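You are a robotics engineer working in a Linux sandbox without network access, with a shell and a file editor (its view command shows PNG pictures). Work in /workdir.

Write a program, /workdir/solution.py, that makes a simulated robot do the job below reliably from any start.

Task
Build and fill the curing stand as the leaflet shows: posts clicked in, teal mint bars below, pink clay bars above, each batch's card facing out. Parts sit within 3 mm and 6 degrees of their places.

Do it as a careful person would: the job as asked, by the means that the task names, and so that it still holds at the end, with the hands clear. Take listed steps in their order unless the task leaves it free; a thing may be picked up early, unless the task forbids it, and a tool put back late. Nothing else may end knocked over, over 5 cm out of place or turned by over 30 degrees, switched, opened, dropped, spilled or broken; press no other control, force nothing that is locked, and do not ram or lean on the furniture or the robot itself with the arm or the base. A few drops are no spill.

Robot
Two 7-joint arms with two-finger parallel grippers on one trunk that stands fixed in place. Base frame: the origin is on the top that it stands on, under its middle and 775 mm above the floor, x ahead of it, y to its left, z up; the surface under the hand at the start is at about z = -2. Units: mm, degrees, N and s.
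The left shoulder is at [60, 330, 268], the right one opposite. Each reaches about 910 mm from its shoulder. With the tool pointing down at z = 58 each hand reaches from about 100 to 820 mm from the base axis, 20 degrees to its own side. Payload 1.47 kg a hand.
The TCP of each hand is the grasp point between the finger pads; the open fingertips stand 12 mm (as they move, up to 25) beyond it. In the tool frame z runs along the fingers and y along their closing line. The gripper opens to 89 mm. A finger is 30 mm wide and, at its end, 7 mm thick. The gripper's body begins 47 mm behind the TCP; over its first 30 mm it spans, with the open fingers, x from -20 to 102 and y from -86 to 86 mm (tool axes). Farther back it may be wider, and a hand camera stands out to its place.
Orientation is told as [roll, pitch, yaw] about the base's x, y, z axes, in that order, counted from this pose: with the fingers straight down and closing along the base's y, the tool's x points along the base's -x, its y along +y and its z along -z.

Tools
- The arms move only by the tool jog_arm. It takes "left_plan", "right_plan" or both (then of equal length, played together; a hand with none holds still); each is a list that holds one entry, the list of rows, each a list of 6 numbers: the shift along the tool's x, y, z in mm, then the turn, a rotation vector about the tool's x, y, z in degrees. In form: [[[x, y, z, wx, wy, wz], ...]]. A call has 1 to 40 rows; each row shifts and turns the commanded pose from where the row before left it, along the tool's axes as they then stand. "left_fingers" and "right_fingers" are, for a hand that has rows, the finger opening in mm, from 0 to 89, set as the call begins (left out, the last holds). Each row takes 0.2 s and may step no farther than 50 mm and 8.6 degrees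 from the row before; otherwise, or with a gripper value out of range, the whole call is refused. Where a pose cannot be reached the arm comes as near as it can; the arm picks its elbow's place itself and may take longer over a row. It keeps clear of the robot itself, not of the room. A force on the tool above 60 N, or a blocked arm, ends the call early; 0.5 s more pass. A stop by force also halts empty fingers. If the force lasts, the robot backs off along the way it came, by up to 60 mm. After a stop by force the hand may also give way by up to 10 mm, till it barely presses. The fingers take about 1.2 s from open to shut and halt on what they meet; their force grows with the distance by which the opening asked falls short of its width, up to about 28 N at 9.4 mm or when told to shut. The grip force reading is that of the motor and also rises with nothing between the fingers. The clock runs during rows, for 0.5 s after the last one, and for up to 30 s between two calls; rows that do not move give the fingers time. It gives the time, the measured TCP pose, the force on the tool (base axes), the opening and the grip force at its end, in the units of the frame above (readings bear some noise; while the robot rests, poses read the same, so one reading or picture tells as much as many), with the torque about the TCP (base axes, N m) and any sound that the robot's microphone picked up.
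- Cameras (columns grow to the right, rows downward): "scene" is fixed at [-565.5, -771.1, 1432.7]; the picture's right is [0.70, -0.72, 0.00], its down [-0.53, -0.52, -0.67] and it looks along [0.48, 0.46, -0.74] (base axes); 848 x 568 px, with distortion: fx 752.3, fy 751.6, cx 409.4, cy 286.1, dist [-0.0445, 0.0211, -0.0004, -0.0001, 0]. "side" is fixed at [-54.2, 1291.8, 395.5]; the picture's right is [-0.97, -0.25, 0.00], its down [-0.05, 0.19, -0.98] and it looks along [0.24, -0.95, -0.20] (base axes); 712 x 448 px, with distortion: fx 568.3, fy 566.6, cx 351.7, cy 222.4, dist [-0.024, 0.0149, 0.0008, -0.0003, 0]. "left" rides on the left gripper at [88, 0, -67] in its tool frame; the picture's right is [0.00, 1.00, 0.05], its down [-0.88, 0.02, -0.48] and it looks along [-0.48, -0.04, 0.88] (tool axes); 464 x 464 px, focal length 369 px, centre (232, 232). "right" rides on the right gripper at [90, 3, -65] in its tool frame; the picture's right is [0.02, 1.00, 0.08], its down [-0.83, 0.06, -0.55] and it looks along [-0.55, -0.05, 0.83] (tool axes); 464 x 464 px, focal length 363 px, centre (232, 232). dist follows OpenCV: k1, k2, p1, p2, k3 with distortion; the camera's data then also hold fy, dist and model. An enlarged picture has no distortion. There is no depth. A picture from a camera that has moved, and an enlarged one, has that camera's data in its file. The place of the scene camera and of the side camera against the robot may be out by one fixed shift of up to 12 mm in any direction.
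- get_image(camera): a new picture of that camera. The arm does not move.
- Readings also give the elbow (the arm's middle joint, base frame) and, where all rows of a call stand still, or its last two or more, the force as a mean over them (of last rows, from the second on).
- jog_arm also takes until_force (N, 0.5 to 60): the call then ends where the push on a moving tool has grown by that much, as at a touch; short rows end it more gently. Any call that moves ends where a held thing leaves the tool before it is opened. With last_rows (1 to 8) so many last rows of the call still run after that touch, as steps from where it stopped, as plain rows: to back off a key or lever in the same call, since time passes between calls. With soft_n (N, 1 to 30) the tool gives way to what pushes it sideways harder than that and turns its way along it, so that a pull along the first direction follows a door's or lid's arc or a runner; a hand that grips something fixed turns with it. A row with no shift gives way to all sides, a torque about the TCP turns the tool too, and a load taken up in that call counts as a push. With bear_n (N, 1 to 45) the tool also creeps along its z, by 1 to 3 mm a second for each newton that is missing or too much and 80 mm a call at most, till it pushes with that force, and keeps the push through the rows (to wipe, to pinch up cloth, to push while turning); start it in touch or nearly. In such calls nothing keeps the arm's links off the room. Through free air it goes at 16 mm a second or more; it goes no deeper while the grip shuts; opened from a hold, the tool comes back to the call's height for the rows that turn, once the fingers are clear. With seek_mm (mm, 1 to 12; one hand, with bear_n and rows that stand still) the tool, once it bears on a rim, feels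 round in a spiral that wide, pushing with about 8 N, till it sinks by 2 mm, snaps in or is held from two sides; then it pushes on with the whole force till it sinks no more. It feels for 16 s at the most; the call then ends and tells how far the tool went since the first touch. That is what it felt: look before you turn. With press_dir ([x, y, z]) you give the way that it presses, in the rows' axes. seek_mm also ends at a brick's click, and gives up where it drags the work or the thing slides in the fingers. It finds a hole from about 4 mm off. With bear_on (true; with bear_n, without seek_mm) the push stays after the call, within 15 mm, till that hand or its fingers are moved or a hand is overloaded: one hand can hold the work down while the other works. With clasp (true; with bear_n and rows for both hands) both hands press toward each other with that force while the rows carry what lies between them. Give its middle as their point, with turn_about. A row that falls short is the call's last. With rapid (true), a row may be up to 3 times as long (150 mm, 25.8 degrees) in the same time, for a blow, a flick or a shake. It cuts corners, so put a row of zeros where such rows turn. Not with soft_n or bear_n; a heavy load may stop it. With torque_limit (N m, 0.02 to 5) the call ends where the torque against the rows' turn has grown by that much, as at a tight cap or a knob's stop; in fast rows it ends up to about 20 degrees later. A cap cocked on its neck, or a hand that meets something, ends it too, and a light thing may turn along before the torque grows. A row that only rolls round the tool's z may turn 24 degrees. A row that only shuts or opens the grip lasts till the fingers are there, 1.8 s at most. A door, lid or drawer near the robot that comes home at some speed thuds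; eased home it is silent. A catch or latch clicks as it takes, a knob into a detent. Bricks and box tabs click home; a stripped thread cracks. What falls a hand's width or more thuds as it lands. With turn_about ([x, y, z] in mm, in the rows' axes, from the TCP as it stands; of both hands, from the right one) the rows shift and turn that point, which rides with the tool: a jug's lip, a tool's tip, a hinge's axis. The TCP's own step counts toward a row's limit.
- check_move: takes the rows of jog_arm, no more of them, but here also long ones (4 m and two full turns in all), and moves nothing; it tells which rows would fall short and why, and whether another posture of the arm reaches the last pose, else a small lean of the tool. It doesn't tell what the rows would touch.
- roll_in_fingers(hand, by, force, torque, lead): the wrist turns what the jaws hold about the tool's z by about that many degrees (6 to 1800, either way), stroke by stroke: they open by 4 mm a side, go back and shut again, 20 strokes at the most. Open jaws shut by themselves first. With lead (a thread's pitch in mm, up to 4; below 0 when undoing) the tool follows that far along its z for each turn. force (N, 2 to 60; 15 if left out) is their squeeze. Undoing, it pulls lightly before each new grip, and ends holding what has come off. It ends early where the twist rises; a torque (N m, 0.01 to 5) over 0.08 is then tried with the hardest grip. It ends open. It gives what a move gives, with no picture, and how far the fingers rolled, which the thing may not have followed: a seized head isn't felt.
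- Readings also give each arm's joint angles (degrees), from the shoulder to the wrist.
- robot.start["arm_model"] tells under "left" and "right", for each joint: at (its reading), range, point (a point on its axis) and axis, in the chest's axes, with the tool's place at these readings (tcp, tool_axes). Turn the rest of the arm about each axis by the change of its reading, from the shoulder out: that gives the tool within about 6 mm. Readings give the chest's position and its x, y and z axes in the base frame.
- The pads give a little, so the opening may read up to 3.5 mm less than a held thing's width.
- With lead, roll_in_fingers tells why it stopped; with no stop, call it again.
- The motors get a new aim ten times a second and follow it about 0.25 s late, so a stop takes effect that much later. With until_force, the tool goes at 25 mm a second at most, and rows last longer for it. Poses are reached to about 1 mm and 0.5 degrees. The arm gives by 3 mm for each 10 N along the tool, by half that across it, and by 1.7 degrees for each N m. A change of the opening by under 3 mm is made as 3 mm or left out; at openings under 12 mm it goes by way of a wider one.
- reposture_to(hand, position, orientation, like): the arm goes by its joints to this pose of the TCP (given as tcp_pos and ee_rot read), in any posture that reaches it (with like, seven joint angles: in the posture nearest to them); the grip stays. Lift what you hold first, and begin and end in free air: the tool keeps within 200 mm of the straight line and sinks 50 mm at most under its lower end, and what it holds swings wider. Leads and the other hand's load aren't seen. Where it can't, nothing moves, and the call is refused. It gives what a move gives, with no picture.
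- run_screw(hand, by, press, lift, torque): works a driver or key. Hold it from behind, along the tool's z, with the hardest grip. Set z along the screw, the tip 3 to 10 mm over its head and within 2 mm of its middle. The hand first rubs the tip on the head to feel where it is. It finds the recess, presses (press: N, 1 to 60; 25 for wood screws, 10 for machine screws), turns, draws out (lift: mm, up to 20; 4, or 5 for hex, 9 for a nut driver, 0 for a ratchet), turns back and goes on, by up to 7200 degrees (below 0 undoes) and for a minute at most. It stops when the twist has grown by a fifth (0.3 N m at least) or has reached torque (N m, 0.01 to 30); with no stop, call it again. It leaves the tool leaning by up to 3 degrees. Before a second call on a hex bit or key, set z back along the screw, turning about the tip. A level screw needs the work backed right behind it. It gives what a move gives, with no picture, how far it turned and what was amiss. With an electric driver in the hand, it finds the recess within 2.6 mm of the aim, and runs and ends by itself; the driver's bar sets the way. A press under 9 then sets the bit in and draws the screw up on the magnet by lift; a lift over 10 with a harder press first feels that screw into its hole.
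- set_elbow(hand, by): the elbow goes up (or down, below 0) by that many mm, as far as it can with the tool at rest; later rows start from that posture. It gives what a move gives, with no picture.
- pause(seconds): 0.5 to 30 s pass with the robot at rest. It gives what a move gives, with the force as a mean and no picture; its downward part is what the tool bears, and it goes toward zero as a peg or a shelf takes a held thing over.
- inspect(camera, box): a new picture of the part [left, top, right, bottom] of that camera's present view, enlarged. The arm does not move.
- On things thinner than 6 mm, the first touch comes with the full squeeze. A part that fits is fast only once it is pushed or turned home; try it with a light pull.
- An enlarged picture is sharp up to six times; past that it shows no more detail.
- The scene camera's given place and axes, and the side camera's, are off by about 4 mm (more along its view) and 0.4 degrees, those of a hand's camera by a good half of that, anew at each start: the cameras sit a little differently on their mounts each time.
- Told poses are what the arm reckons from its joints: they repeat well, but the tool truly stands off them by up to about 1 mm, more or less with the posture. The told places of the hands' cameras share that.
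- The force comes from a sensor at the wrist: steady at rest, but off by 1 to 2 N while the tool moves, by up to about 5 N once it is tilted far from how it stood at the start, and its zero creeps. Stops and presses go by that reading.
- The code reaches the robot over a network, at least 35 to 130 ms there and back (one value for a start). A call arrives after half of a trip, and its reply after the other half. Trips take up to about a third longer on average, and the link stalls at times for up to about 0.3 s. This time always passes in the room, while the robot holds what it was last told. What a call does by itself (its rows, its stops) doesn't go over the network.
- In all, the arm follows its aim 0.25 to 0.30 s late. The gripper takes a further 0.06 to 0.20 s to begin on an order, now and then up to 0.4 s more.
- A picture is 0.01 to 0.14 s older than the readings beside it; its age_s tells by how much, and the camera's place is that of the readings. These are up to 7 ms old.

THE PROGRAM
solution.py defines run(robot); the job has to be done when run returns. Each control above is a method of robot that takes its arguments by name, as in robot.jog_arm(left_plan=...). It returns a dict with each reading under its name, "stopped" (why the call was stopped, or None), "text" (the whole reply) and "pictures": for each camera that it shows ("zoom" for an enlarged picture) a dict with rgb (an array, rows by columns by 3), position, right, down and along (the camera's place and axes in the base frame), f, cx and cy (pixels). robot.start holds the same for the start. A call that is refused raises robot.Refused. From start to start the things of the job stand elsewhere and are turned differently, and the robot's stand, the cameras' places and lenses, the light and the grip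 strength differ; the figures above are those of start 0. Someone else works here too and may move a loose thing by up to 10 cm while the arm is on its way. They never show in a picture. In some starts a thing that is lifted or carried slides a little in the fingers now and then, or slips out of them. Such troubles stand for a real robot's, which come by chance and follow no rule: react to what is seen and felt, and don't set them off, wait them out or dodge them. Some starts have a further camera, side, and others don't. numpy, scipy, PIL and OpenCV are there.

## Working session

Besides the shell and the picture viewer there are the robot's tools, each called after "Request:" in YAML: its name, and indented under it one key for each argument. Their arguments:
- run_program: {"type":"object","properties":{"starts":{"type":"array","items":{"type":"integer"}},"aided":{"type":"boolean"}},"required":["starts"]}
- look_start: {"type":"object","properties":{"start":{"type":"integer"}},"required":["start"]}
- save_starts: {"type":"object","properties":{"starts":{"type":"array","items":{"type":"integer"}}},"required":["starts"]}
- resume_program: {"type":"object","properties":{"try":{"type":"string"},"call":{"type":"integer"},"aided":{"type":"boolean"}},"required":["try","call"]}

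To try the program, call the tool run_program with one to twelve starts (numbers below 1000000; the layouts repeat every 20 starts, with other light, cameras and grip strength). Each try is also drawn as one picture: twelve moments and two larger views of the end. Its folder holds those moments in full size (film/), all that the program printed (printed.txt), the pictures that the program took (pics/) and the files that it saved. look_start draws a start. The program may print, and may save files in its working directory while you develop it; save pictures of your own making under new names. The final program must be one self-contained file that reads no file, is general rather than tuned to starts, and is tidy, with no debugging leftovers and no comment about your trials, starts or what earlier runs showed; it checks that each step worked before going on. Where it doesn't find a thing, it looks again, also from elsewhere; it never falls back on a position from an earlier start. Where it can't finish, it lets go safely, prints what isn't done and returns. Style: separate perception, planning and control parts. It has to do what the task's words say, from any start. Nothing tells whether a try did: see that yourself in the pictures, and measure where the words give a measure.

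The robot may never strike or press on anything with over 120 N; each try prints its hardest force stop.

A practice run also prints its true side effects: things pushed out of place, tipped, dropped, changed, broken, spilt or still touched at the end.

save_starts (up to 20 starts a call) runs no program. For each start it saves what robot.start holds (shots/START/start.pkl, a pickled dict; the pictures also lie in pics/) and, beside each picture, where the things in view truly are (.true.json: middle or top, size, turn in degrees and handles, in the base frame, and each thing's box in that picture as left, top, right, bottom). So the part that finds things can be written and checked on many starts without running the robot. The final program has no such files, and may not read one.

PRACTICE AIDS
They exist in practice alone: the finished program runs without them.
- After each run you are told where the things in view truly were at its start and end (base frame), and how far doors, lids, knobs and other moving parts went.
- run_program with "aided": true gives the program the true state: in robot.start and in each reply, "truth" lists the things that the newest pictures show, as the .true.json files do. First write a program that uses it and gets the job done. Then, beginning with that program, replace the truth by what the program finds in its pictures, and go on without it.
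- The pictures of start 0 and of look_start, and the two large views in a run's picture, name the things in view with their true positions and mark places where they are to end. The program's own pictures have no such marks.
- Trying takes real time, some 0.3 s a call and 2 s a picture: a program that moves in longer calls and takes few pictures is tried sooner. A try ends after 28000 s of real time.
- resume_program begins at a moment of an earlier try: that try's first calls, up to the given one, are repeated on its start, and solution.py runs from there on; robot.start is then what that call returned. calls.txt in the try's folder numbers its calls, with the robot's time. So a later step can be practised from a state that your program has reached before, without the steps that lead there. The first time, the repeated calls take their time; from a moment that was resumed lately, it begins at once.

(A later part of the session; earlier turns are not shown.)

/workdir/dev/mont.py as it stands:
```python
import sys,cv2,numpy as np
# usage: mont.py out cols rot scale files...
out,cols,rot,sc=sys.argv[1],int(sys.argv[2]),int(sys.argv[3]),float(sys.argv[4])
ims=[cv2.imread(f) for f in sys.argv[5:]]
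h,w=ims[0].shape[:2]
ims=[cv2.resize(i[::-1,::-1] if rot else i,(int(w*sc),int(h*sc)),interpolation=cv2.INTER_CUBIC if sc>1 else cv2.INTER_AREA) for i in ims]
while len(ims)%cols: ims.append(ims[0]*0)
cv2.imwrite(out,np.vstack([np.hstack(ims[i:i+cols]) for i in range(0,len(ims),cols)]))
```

View /workdir/v/a.png

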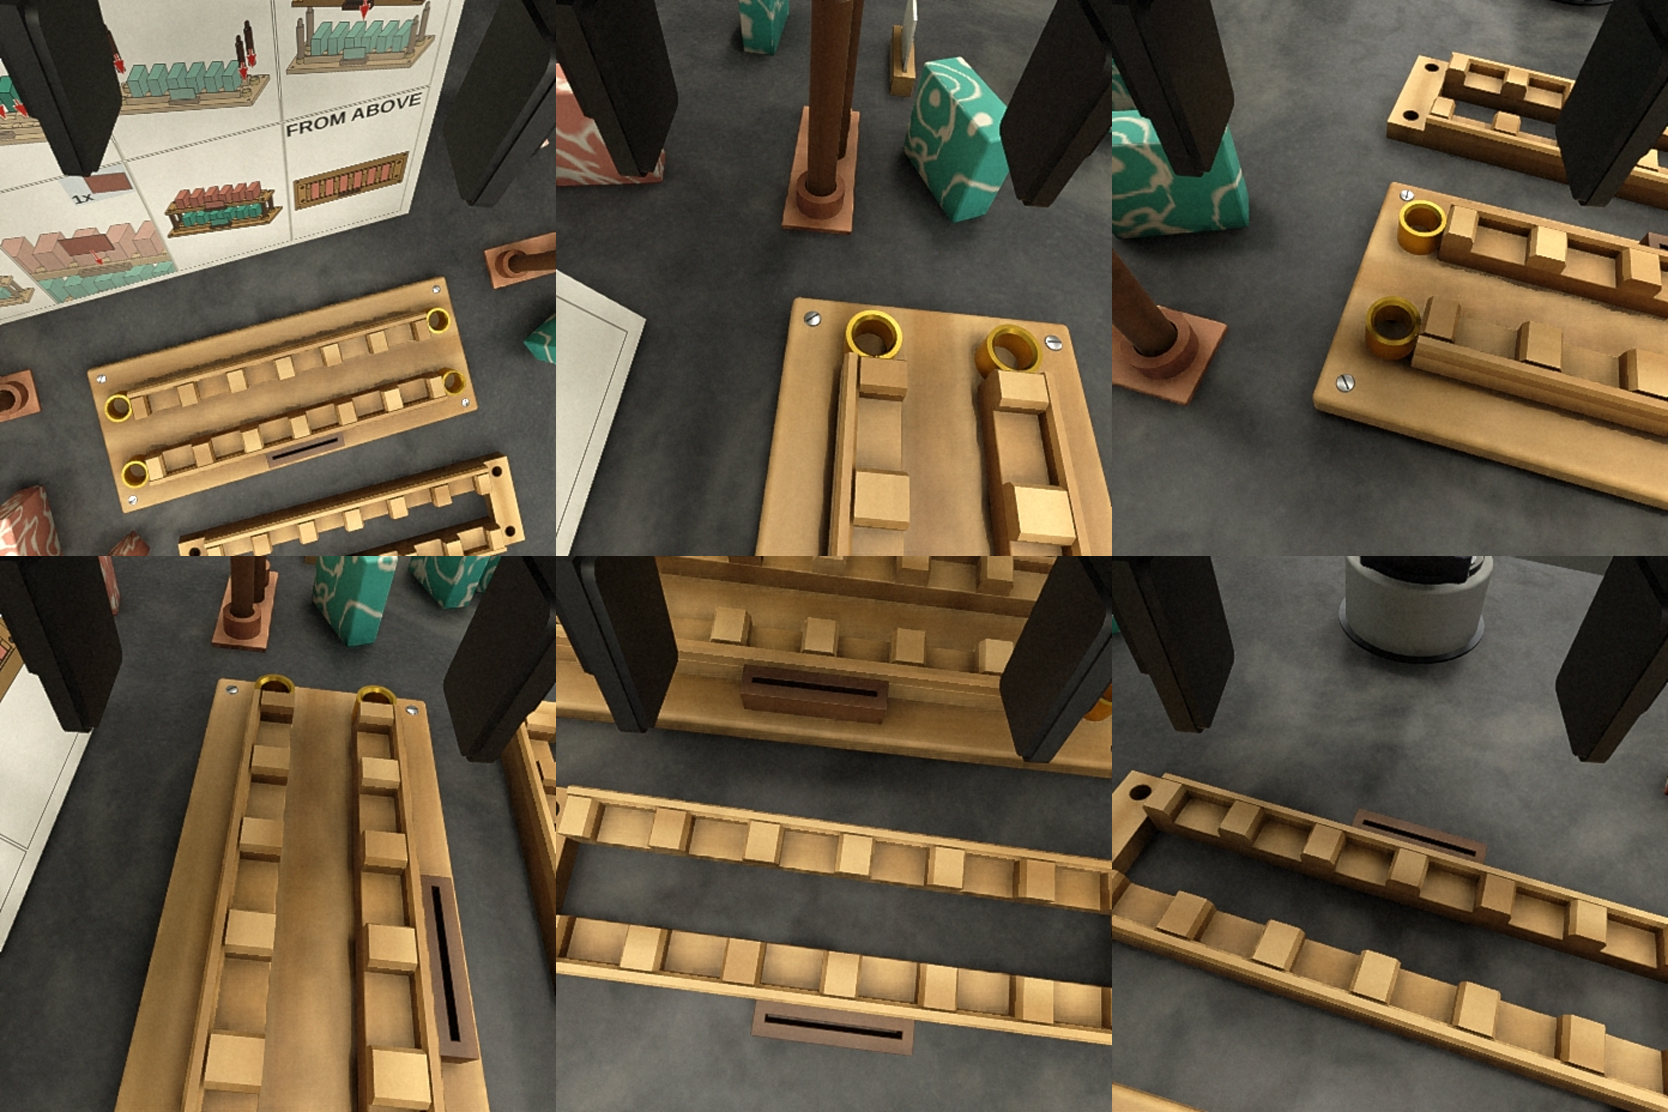

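```bash
cd /workdir; cat > dev/ortho0.py <<'E'
import pickle,numpy as np,cv2,sys
from scipy.spatial.transform import Rotation as Rot
X=np.array([0.221,0.372,-0.096,1.763,-0.294,0.586])
def load(f):
    p,r=pickle.load(open(f,'rb'))
    Rc=np.c_[p['right'],p['down'],p['along']]
    return dict(im=p['rgb'][:,:,::-1].copy(),R=Rc@Rot.from_rotvec(X[:3],degrees=True).as_matrix(),c=p['position']+Rc@X[3:],f=p['f'],cx=p['cx']-.5,cy=p['cy']-.5)
def proj(v,P):
    q=(P-v['c'])@v['R']; return q[...,:2]/q[...,2:]*v['f']+[v['cx'],v['cy']]
def ortho(v,o,ex,ey,ur,vr,s,grid=10):
    u=np.arange(ur[0],ur[1],1/s);w=np.arange(vr[1],vr[0],-1/s);U,W=np.meshgrid(u,w)
    uv=proj(v,np.array(o)+U[...,None]*np.array(ex)+W[...,None]*np.array(ey)).astype(np.float32)
    im=cv2.remap(v['im'],uv[...,0],uv[...,1],cv2.INTER_CUBIC)
    for g in np.arange(np.ceil(ur[0]/grid)*grid,ur[1],grid):
        x=int(round((g-ur[0])*s)); cv2.putText(im,'%d'%g,(x-8,10),0,0.35,(255,255,0))
        for h in np.arange(np.ceil(vr[0]/grid)*grid,vr[1],grid):
            y=int(round((vr[1]-h)*s)); cv2.drawMarker(im,(x,y),(255,255,0),cv2.MARKER_CROSS,5); cv2.putText(im,'%d'%h,(0,y),0,0.35,(255,255,0))
    return im
if __name__=='__main__':
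    out=[]
    for n in ['02','00']:
        v=load(f'runs/003_start0/v{n}.pkl')
        out.append(ortho(v,[0,0,22],[0,1,0],[-1,0,0],(-130,190),(-500,-350),4,20))
    cv2.imwrite('v/a.png',np.vstack(out))
E
python3 dev/ortho0.py
```

```text
(no output)
```

View /workdir/v/a.png

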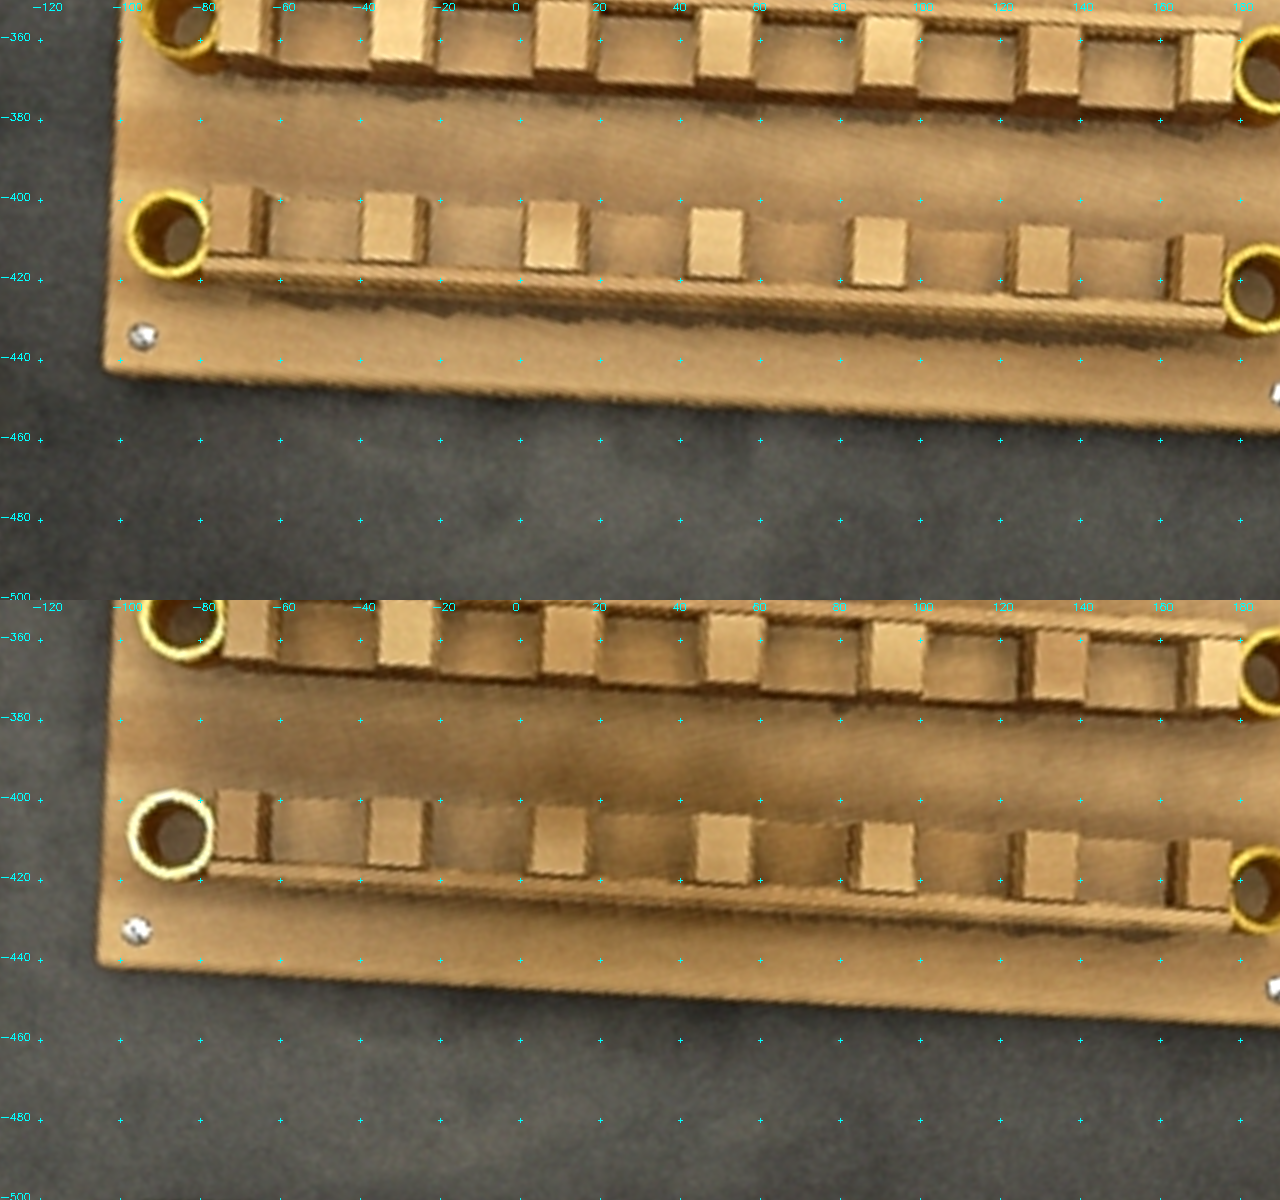

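```bash
cd /workdir; mkdir -p src; cat > src/00_head.py <<'E'
"""Builds and fills the soap curing stand with two arms.

The leaflet's order is kept: mint bars and mint card, posts, upper shelf, clay bars, clay card.
The file has five parts: geometry, part models, perception, planning and control.
Lengths are in mm, angles in degrees, and a pose is a 4 x 4 matrix in the base frame.
"""
import itertools
from dataclasses import dataclass, field
from functools import cached_property

import cv2
import numpy as np
from scipy import ndimage
from scipy.spatial.transform import Rotation

E
cat > src/10_geometry.py <<'E'
# ======================================================================================
# Geometry
# ======================================================================================

HANDS = ("left", "right")
EX, EY, EZ = np.eye(3)
TOOL_DOWN = np.diag([-1.0, 1.0, -1.0, 1.0])
CORNER_SIGNS = np.array(list(itertools.product((-1.0, 1.0), repeat=3)))


def unit(vectors):
    vectors = np.asarray(vectors, float)
    return vectors / np.maximum(np.linalg.norm(vectors, axis=-1, keepdims=True), 1e-9)


def wrap(angle, period=360.0):
    return (angle + period / 2) % period - period / 2


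def heading(vector):
    return float(np.degrees(np.arctan2(vector[1], vector[0])))


def shift(x=0.0, y=0.0, z=0.0):
    pose = np.eye(4)
    pose[:3, 3] = x, y, z
    return pose


def turn(x=0.0, y=0.0, z=0.0):
    """The pose that turns by a rotation vector."""
    pose = np.eye(4)
    pose[:3, :3] = cv2.Rodrigues(np.radians(np.array([x, y, z], float)))[0]
    return pose


def nudge(step):
    """The pose for three shifts and a rotation vector."""
    return shift(*step[:3]) @ turn(*step[3:6])


def inverse(pose):
    result = np.eye(4)
    result[:3, :3] = pose[:3, :3].T
    result[:3, 3] = -pose[:3, :3].T @ pose[:3, 3]
    return result


def step_between(start, end):
    """The six numbers for which start @ nudge(step) is end."""
    relative = inverse(start) @ end
    return np.r_[relative[:3, 3], Rotation.from_matrix(relative[:3, :3]).as_rotvec(degrees=True)]


def blend(start, end, share):
    return start @ nudge(share * step_between(start, end))


def apply(pose, points):
    return np.asarray(points, float) @ pose[:3, :3].T + pose[:3, 3]


def origin(pose):
    return pose[:3, 3]


def level_pose(position, yaw):
    return shift(*position) @ turn(z=yaw)


def tool_pose(position, yaw, pitch=0.0):
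    """Fingers down; a positive pitch brings the hand's camera to look more steeply down."""
    return level_pose(position, yaw) @ turn(y=pitch) @ TOOL_DOWN


def raised(pose, height):
    return shift(z=height) @ pose


def angle_between(a, b):
    return float(np.degrees(np.arccos(np.clip(unit(a) @ unit(b), -1.0, 1.0))))


@dataclass(eq=False)
class Box:
    """A cuboid around the origin of its pose."""
    pose: np.ndarray
    size: np.ndarray

    @classmethod
    def spanning(cls, frame, low, high):
        low, high = np.array(low, float), np.array(high, float)
        return cls(frame @ shift(*(low + high) / 2), abs(high - low))

    def corners(self):
        return apply(self.pose, CORNER_SIGNS * self.size / 2)

    def distance(self, points):
        """Signed distance of points from the surface."""
        beyond = abs((points - origin(self.pose)) @ self.pose[:3, :3]) - self.size / 2
        return np.linalg.norm(np.maximum(beyond, 0), axis=-1) + np.minimum(beyond.max(-1), 0)

    def surface(self, spacing):
        """Points that cover the faces."""
        axes = [np.linspace(-1, 1, max(2, int(np.ceil(side / spacing)) + 1)) for side in self.size]
        grid = np.stack(np.meshgrid(*axes, indexing="ij"), -1).reshape(-1, 3)
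        return apply(self.pose, grid[abs(grid).max(1) == 1] * self.size / 2)

    def grown(self, margin):
        return Box(self.pose, self.size + 2 * margin)

    def moved(self, pose):
        return Box(pose @ self.pose, self.size)


E
cat > src/21_chain.py <<'E'
class Chain:
    """Kinematics of one arm. All methods take stacks of postures, one in each row."""
    LINKS = np.array([[0, 0, 0], [0, 0, 0], [52.5, 0, 293], [-77.5, 0, 342.5],
                      [0, 0, 0], [-76, 0, 97], [0, 0, 150]], float)

    def __init__(self, model, chest):
        self.shoulder = np.array(model["point"][0]) + chest
        self.limits = np.array(model["range"])
        self.sense = np.ones(7)
        self.sense[::2] = np.sign(model["axis"][0][2])

    def frames(self, joints):
        """Axes of each link, and the point where it ends."""
        angles = np.radians(np.atleast_2d(joints) * self.sense)
        axes = np.tile(np.eye(3), (len(angles), 1, 1))
        point = np.tile(self.shoulder, (len(angles), 1))
        all_axes, ends = [], []
        for index, link in enumerate(self.LINKS):
            a, b = (2, 0) if index % 2 else (0, 1)
            cos, sin = np.cos(angles[:, index, None]), np.sin(angles[:, index, None])
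            first, second = axes[:, :, a], axes[:, :, b]
            axes = axes.copy()
            axes[:, :, a], axes[:, :, b] = cos * first + sin * second, cos * second - sin * first
            point = point + axes @ link
            all_axes.append(axes)
            ends.append(point)
        return np.stack(all_axes, 1), np.stack(ends, 1)

    def tool(self, joints):
        axes, ends = self.frames(joints)
        poses = np.tile(np.eye(4), (len(axes), 1, 1))
        poses[:, :3, :3] = axes[:, 6] * [-1, -1, 1]
        poses[:, :3, 3] = ends[:, 6]
        return poses

    def solve(self, pose, seeds, keep_elbow=False, rounds=25):
        """The postures nearest to the seeds that give the pose, and which of them do."""
        joints = np.array(np.atleast_2d(seeds), float)
        for _ in range(rounds):
            axes, ends = self.frames(joints)
            twist = pose[:3, :3] @ (axes[:, 6] * [-1, -1, 1]).transpose(0, 2, 1)
            error = np.c_[(origin(pose) - ends[:, 6]) / 1000, Rotation.from_matrix(twist).as_rotvec()]
            reached = abs(error).max(1) < 3e-4
            if reached.all():
                break
            spins = np.stack([axes[:, i, :, 1 if i % 2 else 2] for i in range(7)], 1) * self.sense[:, None]
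            levers = (ends[:, 6:] - ends[:, [0, 0, 1, 2, 3, 4, 5]]) / 1000
            columns = np.concatenate([np.cross(spins, levers), spins], 2)
            if keep_elbow:
                columns[:, 2] = 0
            normal = columns.transpose(0, 2, 1) @ columns + 2e-5 * np.eye(6)
            change = np.degrees(columns @ np.linalg.solve(normal, error[:, :, None]))[:, :, 0]
            joints += change / np.maximum(1, abs(change).max(1, keepdims=True) / 25)
        return joints, reached

    def slack(self, joints):
        """How far each joint is from the nearer end of its range."""
        return np.minimum(joints - self.limits[:, 0], self.limits[:, 1] - joints)

    def postures(self, pose):
        """Elbow-up postures for a pose, with the elbow swung out by different amounts."""
        swings = np.array([0, 15, -15, 30, -30, 50, -50, 75, -75], float)
        flange = origin(pose) - self.LINKS[6, 2] * pose[:3, 2] - self.shoulder
        reach = np.hypot(flange[0], flange[1])
        lift, fold = (np.interp(reach, [200, 450, 700], ends) for ends in ([-35, 5, 60], [160, 115, 40]))
        seeds = np.array([[heading(flange) - swing, lift, swing, fold, 0, 180 - lift - fold, 0]
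                          for swing in swings]) * self.sense
        local = np.einsum("nij,i->nj", self.tool(seeds)[:, :3, :3], pose[:3, 0])
        seeds[:, 6] = np.degrees(np.arctan2(local[:, 1], local[:, 0])) * self.sense[6]
        joints, reached = self.solve(pose, seeds, keep_elbow=True, rounds=14)
        joints[:, ::2] = wrap(joints[:, ::2])
        return joints[reached & (self.slack(joints).min(1) > 2.5)]


E
cat > dev/mini.py <<'E'
import pickle, time
class Mini:
    def __init__(s,robot):
        s.r=robot; s.last=robot.start
        s.ch={h:Chain(robot.start['arm_model'][h],np.array(robot.start['chest position'])) for h in HANDS}
        s.mount={}
        for h in HANDS:
            p=robot.start['pictures'][h]; C=np.eye(4); C[:3,:3]=np.c_[p['right'],p['down'],p['along']]; C[:3,3]=p['position']
            s.mount[h]=inverse(s.pose(h))@C
    def pose(s,h):
        P=shift(*s.last[h+'_tcp_pos']); P[:3,:3]=Rotation.from_euler('xyz',s.last[h+'_ee_rot'],degrees=True).as_matrix(); return P@TOOL_DOWN
    def jog(s,h,rows,fingers=None,**k):
        a={h+'_plan':[[[float(x) for x in r] for r in rows]]}
        if fingers is not None: a[h+'_fingers']=float(fingers)
        s.last=s.r.jog_arm(**a,**k); return s.last
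    def line(s,h,P,fingers=None,step=30,rest=2,**k):
        A=s.pose(h); d=step_between(A,P); n=int(max(1,np.ceil(np.linalg.norm(d[:3])/step),np.ceil(np.linalg.norm(d[3:])/8)))
        W=[blend(A,P,i/n) for i in range(n+1)]
        return s.jog(h,[step_between(a,b) for a,b in zip(W,W[1:])]+[[0]*6]*rest,fingers,**k)
    def rep(s,h,P):
        Q=s.ch[h].postures(P)
        if not len(Q): print('no posture',origin(P)); return False
        q=Q[np.argmin(abs(Q[:,2])+3*np.maximum(0,20-s.ch[h].slack(Q)).sum(1))]
        try:
            t=time.time(); s.last=s.r.reposture_to(hand=h,position=origin(P).tolist(),orientation=Rotation.from_matrix((P@TOOL_DOWN)[:3,:3]).as_euler('xyz',degrees=True).tolist(),like=q.tolist())
            print('rep',round(time.time()-t,2),s.last['time'],np.round(np.array(s.last[h+'_joint angles'])-q,1),np.round(step_between(P,s.pose(h)),1),s.last['stopped']); return True
        except s.r.Refused as e: print('REF',e,origin(P),q.round()); return False
    def look(s,h,target,dist,yaw,pitch,row=-0.2):
        P=tool_pose([0,0,0],yaw,pitch); return shift(*(np.array(target)-apply(P@s.mount[h],dist*unit([0,row,1]))))@P
    def pic(s,h,name,target=None,mm=40):
        t=time.time()
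        if target is None: p=s.r.get_image(camera=h)['pictures'][h]
        else:
            q=apply(inverse(s.pose(h)@s.mount[h]),target); f=s.r.start['pictures'][h]['f']; uv=q[:2]/q[2]*f+232; r=min(231,max(39,mm/2*f/q[2])); uv=np.clip(uv,r,464-r)
            p=s.r.inspect(camera=h,box=[int(uv[0]-r),int(uv[1]-r),int(uv[0]+r),int(uv[1]+r)])['pictures']['zoom']
        pickle.dump((p,{k:v for k,v in s.last.items() if k!='pictures'}),open(name+'.pkl','wb')); cv2.imwrite(name+'.png',p['rgb'][:,:,::-1])
        print('pic',name,round(time.time()-t,2))
E
cat src/00_head.py src/10_geometry.py src/21_chain.py dev/mini.py - > solution.py <<'E'
def run(robot):
    m=Mini(robot); h='right'
    S=level_pose([389,51,-2],-93); U=level_pose([246,34,-2],-95)
    m.rep('left',tool_pose([250,550,350],-120))
    def shot(name,tgt,dist,yaw,pitch,mm,more=()):
        P=m.look(h,tgt,dist,yaw,pitch,-0.3)
        if m.rep(h,P):
            m.last=robot.pause(seconds=1.0); m.pic(h,name,tgt,mm)
            for i,(t,k) in enumerate(more): m.pic(h,name+'_%d'%i,t,k)
    shot('top',apply(S,[120,-27,24]),330,-93,45,60,[(apply(S,[120,27,24]),60)])
    shot('topc',apply(S,[0,-35,24]),330,-93,45,75)
    shot('side',apply(S,[120,27,24]),290,-3,-10,60,[(apply(S,[120,-37,20]),60)])
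    shot('sidec',apply(S,[0,-35,24]),290,-3,-10,75)
    shot('end',apply(S,[-120,-27,24]),330,87,-5,60,[(apply(S,[0,-35,24]),60)])
    shot('end2',apply(S,[125,-27,24]),380,87,5,60,[(apply(S,[125,27,24]),60)])
    shot('utop',apply(U,[125,-27,14]),330,-95,45,60,[(apply(U,[125,27,14]),60)])
    shot('utopc',apply(U,[0,-35,14]),330,-95,45,75)
    shot('uside',apply(U,[125,-27,14]),300,175,0,60,[(apply(U,[125,27,14]),60)])
    shot('uend',apply(U,[125,-27,14]),330,85,-5,60,[(apply(U,[10,-35,14]),60)])
    shot('card',[381,-312,24],290,30,0,80,[([428,-180,110],60),([428,-180,15],70)])
    shot('card2',[381,-312,24],290,87,0,70)
    P=m.pose(h)
    for k in range(3):
        T=P@shift(20*k,-15*k,3); m.line(h,T,rest=0); print('err',np.round(step_between(T,m.pose(h)),1),end=' ')
        for i in range(3): m.last=robot.pause(seconds=0.7); print(np.round(step_between(T,m.pose(h))[:3],1),end=' ')
        print()
    P=m.pose(h)
    for k in range(5):
        m.jog(h,[[10,5,0,0,0,0]]*2); m.jog(h,[[-10,-5,0,0,0,0]]*2+[[0]*6]*3); print('drift',np.round(step_between(P,m.pose(h)),1))
    for k in range(8):
        m.jog(h,[[0,0.25,0,0,0,0]]+[[0]*6]*3); print('tiny',np.round(step_between(P,m.pose(h)),1))
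    print(' '*3000)
E
```

```text
(no output)
```

Request:
run_program:
  starts: [0]
  aided: true

```text
start 0: the program ran to its end; ended at 82 s after 70 calls; force stops 0; side effects: none; picture: runs/005_start0/film.png
truly, at the start (base frame, mm): upper shelf middle [241.0, 34.0, 9.0], turned -95.0 degrees; mint soap bar middle [480.0, -347.0, 27.0], turned -5.0 degrees; mint soap bar middle [283.0, -261.0, 27.0], turned -161.0 degrees; mint soap bar middle [186.0, 390.0, 27.0], turned -25.0 degrees; mint soap bar middle [236.0, -287.0, 27.0], turned 170.0 degrees; mint soap bar middle [66.0, -215.0, 27.0], turned 153.0 degrees; mint soap bar middle [363.0, -201.0, 27.0], turned -158.0 degrees; mint card middle [418.0, 413.0, 24.0], turned -93.0 degrees; clay soap bar middle [204.0, 272.0, 27.0], turned -112.0 degrees; clay soap bar middle [347.0, 281.0, 27.0], turned 88.0 degrees; clay soap bar middle [477.0, 421.0, 27.0], turned 7.0 degrees; clay soap bar middle [552.0, -190.0, 27.0], turned -82.0 degrees; clay soap bar middle [128.0, 204.0, 27.0], turned 163.0 degrees; clay soap bar middle [294.0, 235.0, 27.0], turned -155.0 degrees; clay card middle [381.0, -312.0, 24.0], turned -93.0 degrees; shelf post middle [456.0, 270.0, 64.0], turned -93.0 degrees
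truly, at the end (base frame, mm): upper shelf middle [241.0, 34.0, 9.0], turned -95.0 degrees; mint soap bar middle [480.0, -347.0, 27.0], turned -5.0 degrees; mint soap bar middle [283.0, -261.0, 27.0], turned -161.0 degrees; mint soap bar middle [186.0, 390.0, 27.0], turned -25.0 degrees; mint soap bar middle [236.0, -287.0, 27.0], turned 170.0 degrees; mint soap bar middle [66.0, -215.0, 27.0], turned 153.0 degrees; mint soap bar middle [363.0, -201.0, 27.0], turned -158.0 degrees; mint card middle [418.0, 413.0, 24.0], turned -93.0 degrees; clay soap bar middle [204.0, 272.0, 27.0], turned -112.0 degrees; clay soap bar middle [347.0, 281.0, 27.0], turned 88.0 degrees; clay soap bar middle [477.0, 421.0, 27.0], turned 7.0 degrees; clay soap bar middle [552.0, -190.0, 27.0], turned -82.0 degrees; clay soap bar middle [128.0, 204.0, 27.0], turned 163.0 degrees; clay soap bar middle [294.0, 235.0, 27.0], turned -155.0 degrees; clay card middle [381.0, -312.0, 24.0], turned -93.0 degrees; shelf post middle [456.0, 270.0, 64.0], turned -93.0 degrees
```

```bash
cd /workdir; R=$(ls -d runs/* | tail -1); grep -v '^ *$' $R/printed.txt | grep -v '^pic' | cut -c1-220; grep '^pic' $R/printed.txt | tr '\n' ' '; python3 dev/mont.py v/a.png 4 1 1 $R/{top,topc,side,side_0,sidec,end,end_0,end2}.png
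```

```text
rep 1.93 3.6 [ 1.8 -0.  -1.3  0.1 -0.6 -0.1  0.8] [ 0.1  0.1  0.7 -0.2 -0.1 -0.1] None
rep 1.16 5.6 [ 0.7 -0.3 -0.7  0.2  0.  -0.4  0.2] [ 0.1  0.1 -0.1 -0.3  0.1  0.1] None
rep 0.73 8.7 [ 0.7 -0.  -0.5  0.1 -0.3 -0.3  0.2] [-0.2 -0.1 -0.  -0.  -0.2 -0.1] None
rep 1.17 12.4 [-0.8  0.1  0.8 -0.1  0.   0.1 -0.2] [-0.1  0.4 -0.1  0.3 -0.1 -0.2] None
rep 1.0 16.0 [-10.9   0.   10.7  -0.    0.2   0.1  -0.3] [-1.1 -0.7  0.1  0.1 -0.   0. ] None
rep 3.79 24.3 [-3.6 -0.1  4.1  0.2 -1.1 -0.2  0.5] [ 0.3 -0.1 -0.3  0.2 -0.  -0.3] None
rep 0.96 27.6 [ 0.3 -0.2 -0.3  0.3 -0.  -0.3 -0.3] [ 0.3 -0.3 -0.3  0.1 -0.3 -0.2] None
REF it found no way there; nothing moved [ 212.71964595 -262.18496043  190.85712602] [ -40.  -65.    0.  174.   36.   98. -128.]
no posture [ 215.64455621 -136.96337723  190.85712602]
rep 1.68 31.7 [-1.2 -0.3  1.1  0.3  0.6 -0.1 -0.7] [-0.5  0.5  0.5  0.   0.2 -0.1] None
rep 1.51 36.0 [-3.9 -0.2  2.9  0.1  2.4  0.1 -2.3] [ 0.3 -0.1  0.2  0.  -0.   0.3] None
rep 1.02 39.4 [ 0.8  0.4 -0.9 -0.4 -0.4  0.3  0.3] [-0.  -0.8 -0.3 -0.2  0.3  0.1] None
rep 1.35 43.2 [-1.1 -0.   1.  -0.1  0.6 -0.  -0.4] [-0.6  0.  -0.4  0.   0.  -0. ] None
err [-0.1  0.2  0.2  0.   0.   0. ] [-0.1  0.2  0. ] [-0.1  0.2  0. ] [-0.1  0.2  0. ] 
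err [ 0.8  0.3 -0.1 -0.  -0.1 -0.1] [0.9 0.  0.2] [0.9 0.  0.2] [0.9 0.  0.2] 
err [ 0.2  0.2  0.3 -0.1 -0.1 -0. ] [-0.2  0.1  0.3] [-0.2  0.1  0.3] [-0.2  0.1  0.3] 
drift [ 0.4 -0.2  0.   0.   0.   0. ]
drift [-0.2 -0.4 -0.2  0.   0.   0. ]
drift [-0.2 -0.4 -0.5  0.   0.  -0.1]
drift [-0.5 -0.3 -0.3  0.   0.   0. ]
drift [-0.3 -0.4 -0.2  0.   0.   0. ]
tiny [-0.3 -0.4 -0.2  0.   0.   0. ]
tiny [-0.3 -0.4 -0.2  0.   0.   0. ]
tiny [-0.3 -0.4 -0.2  0.   0.   0. ]
tiny [-0.1  0.4 -0.4  0.   0.   0. ]
tiny [-0.1  0.5 -0.4  0.   0.   0. ]
tiny [-0.1  0.5 -0.4  0.   0.   0. ]
tiny [-0.1  0.5 -0.4  0.   0.   0. ]
tiny [-0.1  0.5 -0.4  0.   0.   0. ]
pic top 0.42 pic top_0 0.3 pic topc 0.37 pic side 0.33 pic side_0 0.31 pic sidec 0.61 pic end 0.37 pic end_0 0.35 pic end2 0.44 pic end2_0 0.33 pic uside 0.38 pic uside_0 0.32 pic uend 0.39 pic uend_0 0.33 pic card 0.74 pic card_0 0.37 pic card_1 0.35 pic card2 0.43 
```

View /workdir/v/a.png

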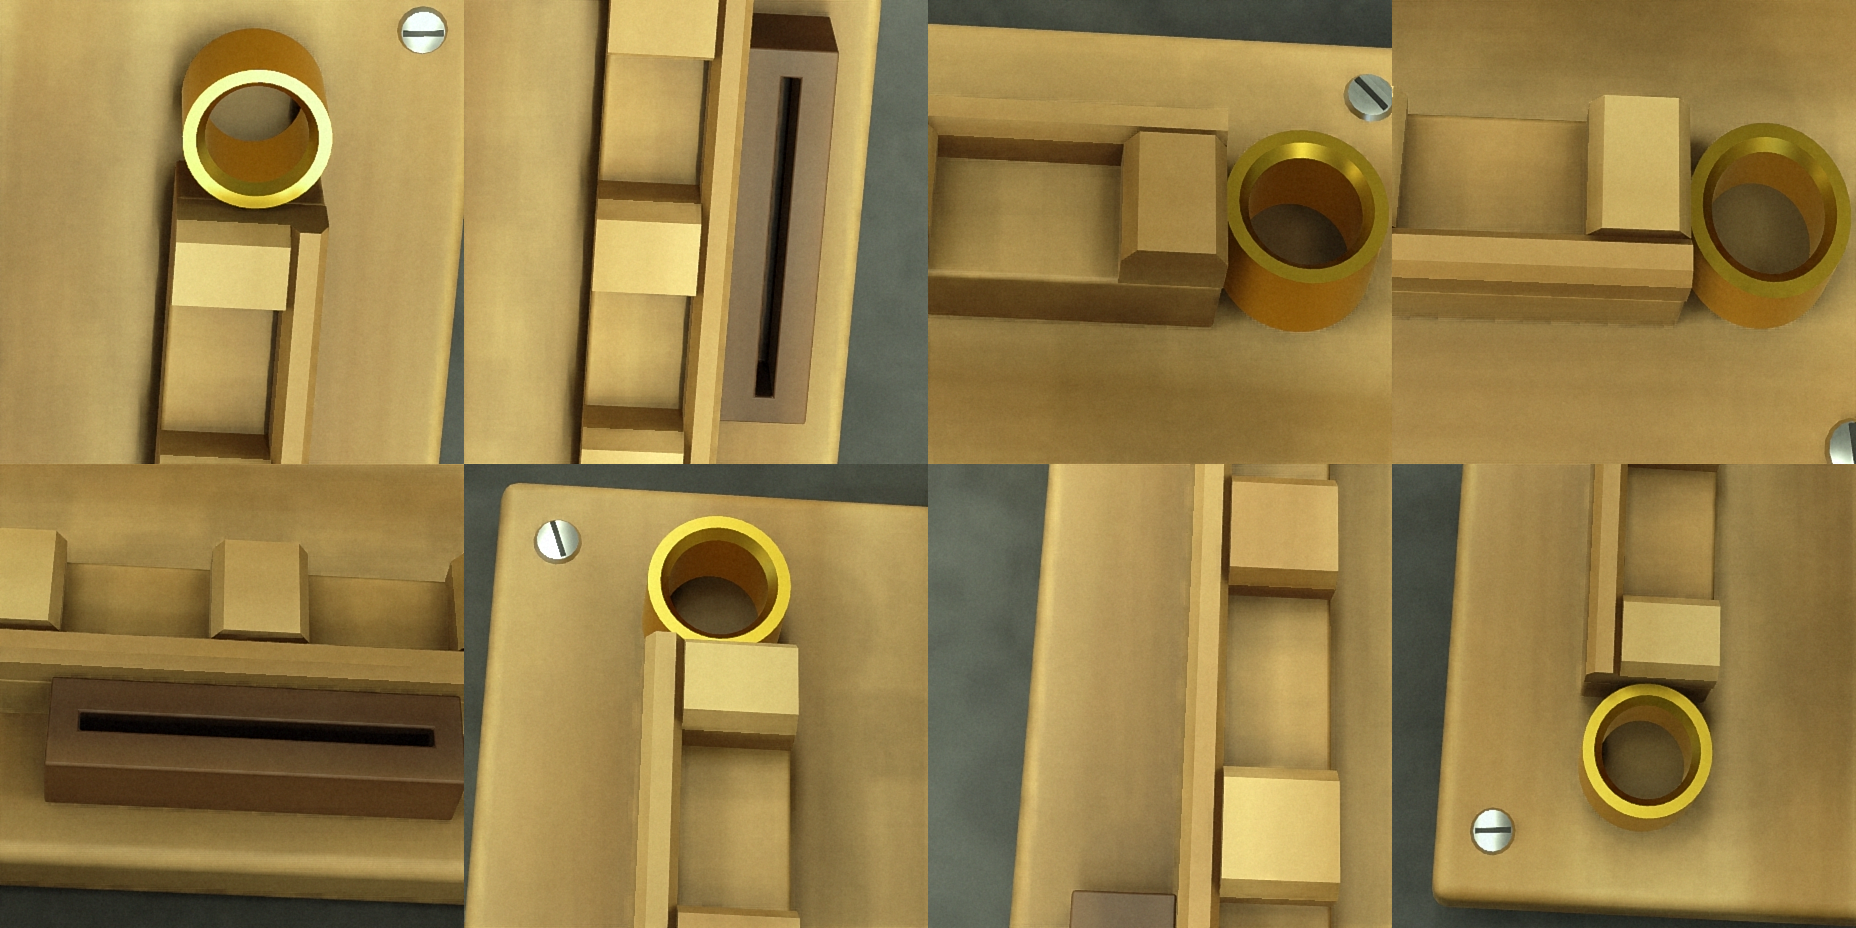

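```bash
cd /workdir; R=runs/005_start0; python3 dev/mont.py v/a.png 4 1 1 $R/{uside,uside_0,uend,uend_0,card,card_0,card_1,card2}.png
```

```text
(no output)
```

View /workdir/v/a.png

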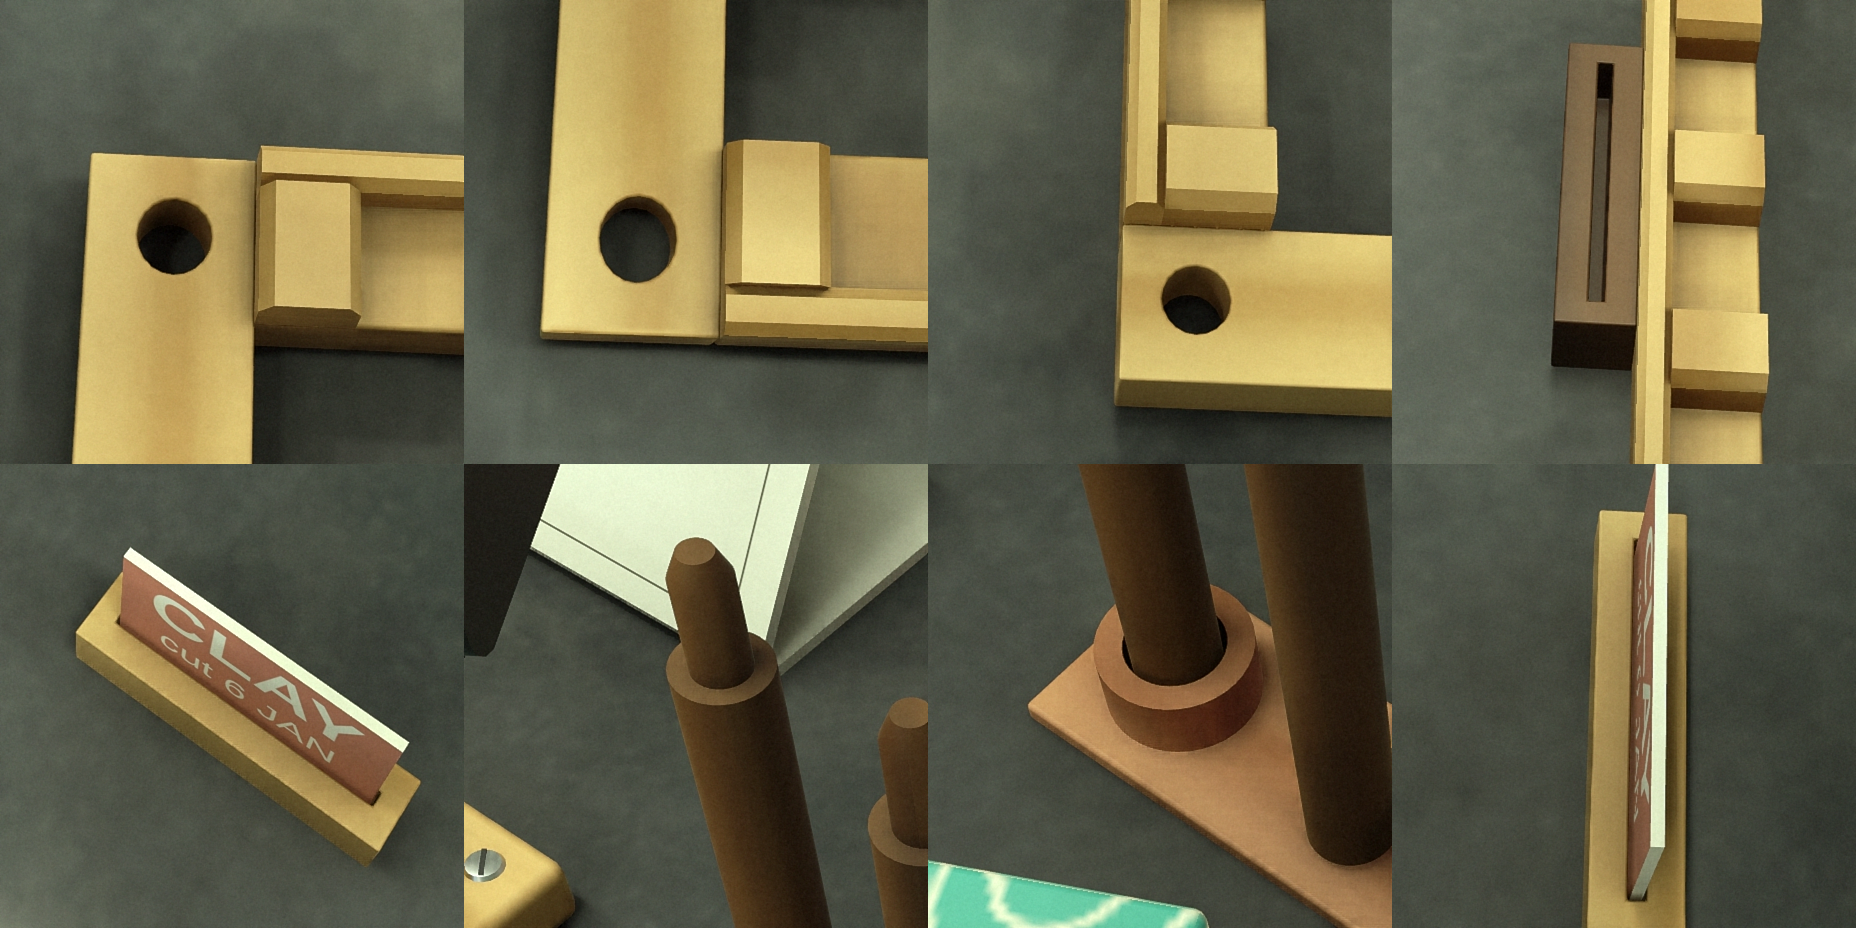

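```bash
cd /workdir; cat > dev/armfit.py <<'E'
exec(open('src/00_head.py').read()+open('src/10_geometry.py').read()+open('src/21_chain.py').read())
import pickle
# mean whiteness of voxels in link frames over many views -> link shapes
views=[]
for s in list(range(20))+[20,28,34,40]:
    d=pickle.load(open(f'shots/{s}/start.pkl','rb'))
    p=d['pictures']['scene']
    K=np.array([[p['f'],0,p['cx']-.5],[0,p['fy'],p['cy']-.5],[0,0,1]])
    views.append((s,d,p,cv2.undistort(p['rgb'],K,p['dist']),K))
SPH=[(0,[0,0,-105],48),(0,[0,-15,-60],50),(0,[0,-28,0],52),(1,[0,35,0],52),(1,[0,40,55],48),(1,[0,20,110],48),(1,[0,0,160],47),(2,[0,0,210],47),(2,[20,15,255],46),(2,[52,25,293],48),
(3,[0,-40,0],48),(3,[-35,-55,45],42),(3,[-70,-35,95],42),(3,[-77,-5,145],42),(3,[-77,0,195],42),(4,[0,0,-100],42),(4,[0,-10,-50],44),(4,[0,-20,0],46),(5,[0,45,0],44),(5,[-40,35,10],44),(5,[-76,0,15],44),(5,[-76,0,70],44)]
out=[]
for s,d,p,im,K in views:
    if s not in (1,4,8,16,3,14): continue
    im=im[:,:,::-1].copy(); R=np.c_[p['right'],p['down'],p['along']]
    def circ(P,r,col):
        q=(P-p['position'])@R
        if q[2]>50: uv=K@q/q[2]; cv2.circle(im,(int(uv[0]),int(uv[1])),int(r*p['f']/q[2]),col,1,cv2.LINE_AA)
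    for h in HANDS:
        ch=Chain(d['arm_model'][h],np.array([0,0,268.])); A,E=ch.frames(np.array(d[h+'_joint angles']))
        for l,o,r in SPH:
            circ(E[0,max(l-1,0)]+A[0,l]@o,r,[(0,0,255),(0,200,0),(255,0,0)][l%3])
    for z in range(0,800,60): circ(np.array([-30-0.2*max(0,z-100),0,z]),55 if z<100 else 25,(0,255,255))
    out.append(cv2.resize(im,None,fx=.7,fy=.7,interpolation=cv2.INTER_AREA))
cv2.imwrite('v/a.png',np.vstack([np.hstack(out[:3]),np.hstack(out[3:])]))
E
python3 dev/armfit.py
```

```text
(no output)
```

View /workdir/v/a.png

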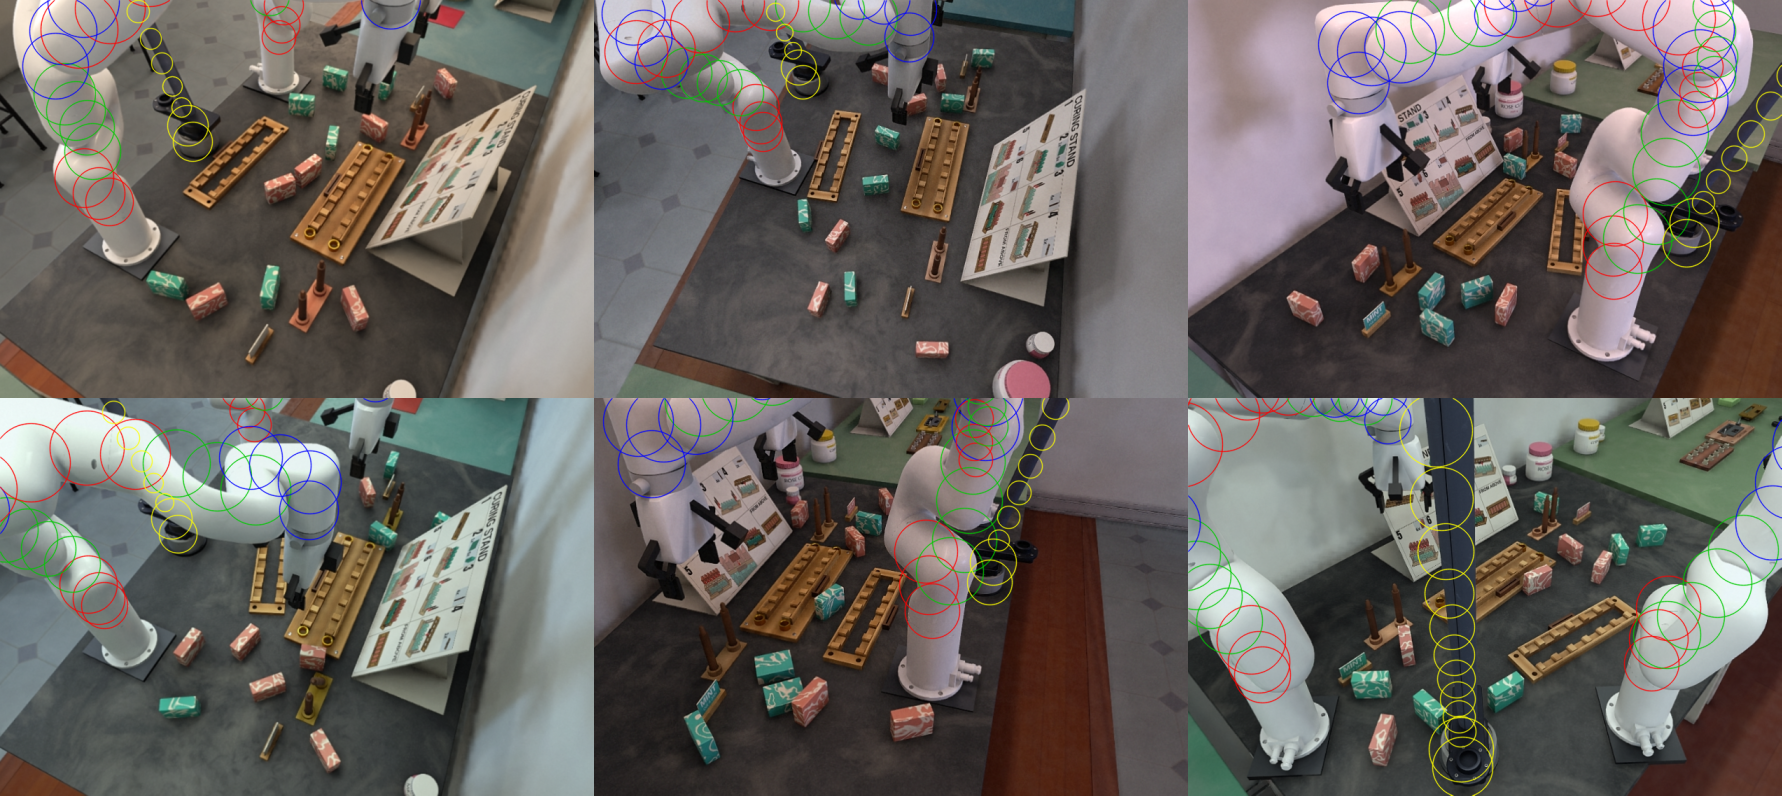

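```bash
cd /workdir; cat > dev/o1.py <<'E'
import sys; sys.path.insert(0,'dev')
import ortho0 as o, numpy as np, cv2
o.X[:]=0
out=[]
for n,dy in [('g_side',0),('g_front89',8),('g_front35',8),('g_front0',8)]:
    v=o.load(f'runs/003_start0/{n}.pkl'); v['im']=(255*(v['im']/255.)**0.6).astype(np.uint8)
    out.append(o.ortho(v,[400,-50+dy,250],[-1,0,0],[0,0,1],(-70,115) if n=='g_side' else (-15,95),(-35,165),3.6,10))
cv2.imwrite('v/a.png',np.hstack(out))
E
python3 dev/o1.py
```

```text
(no output)
```

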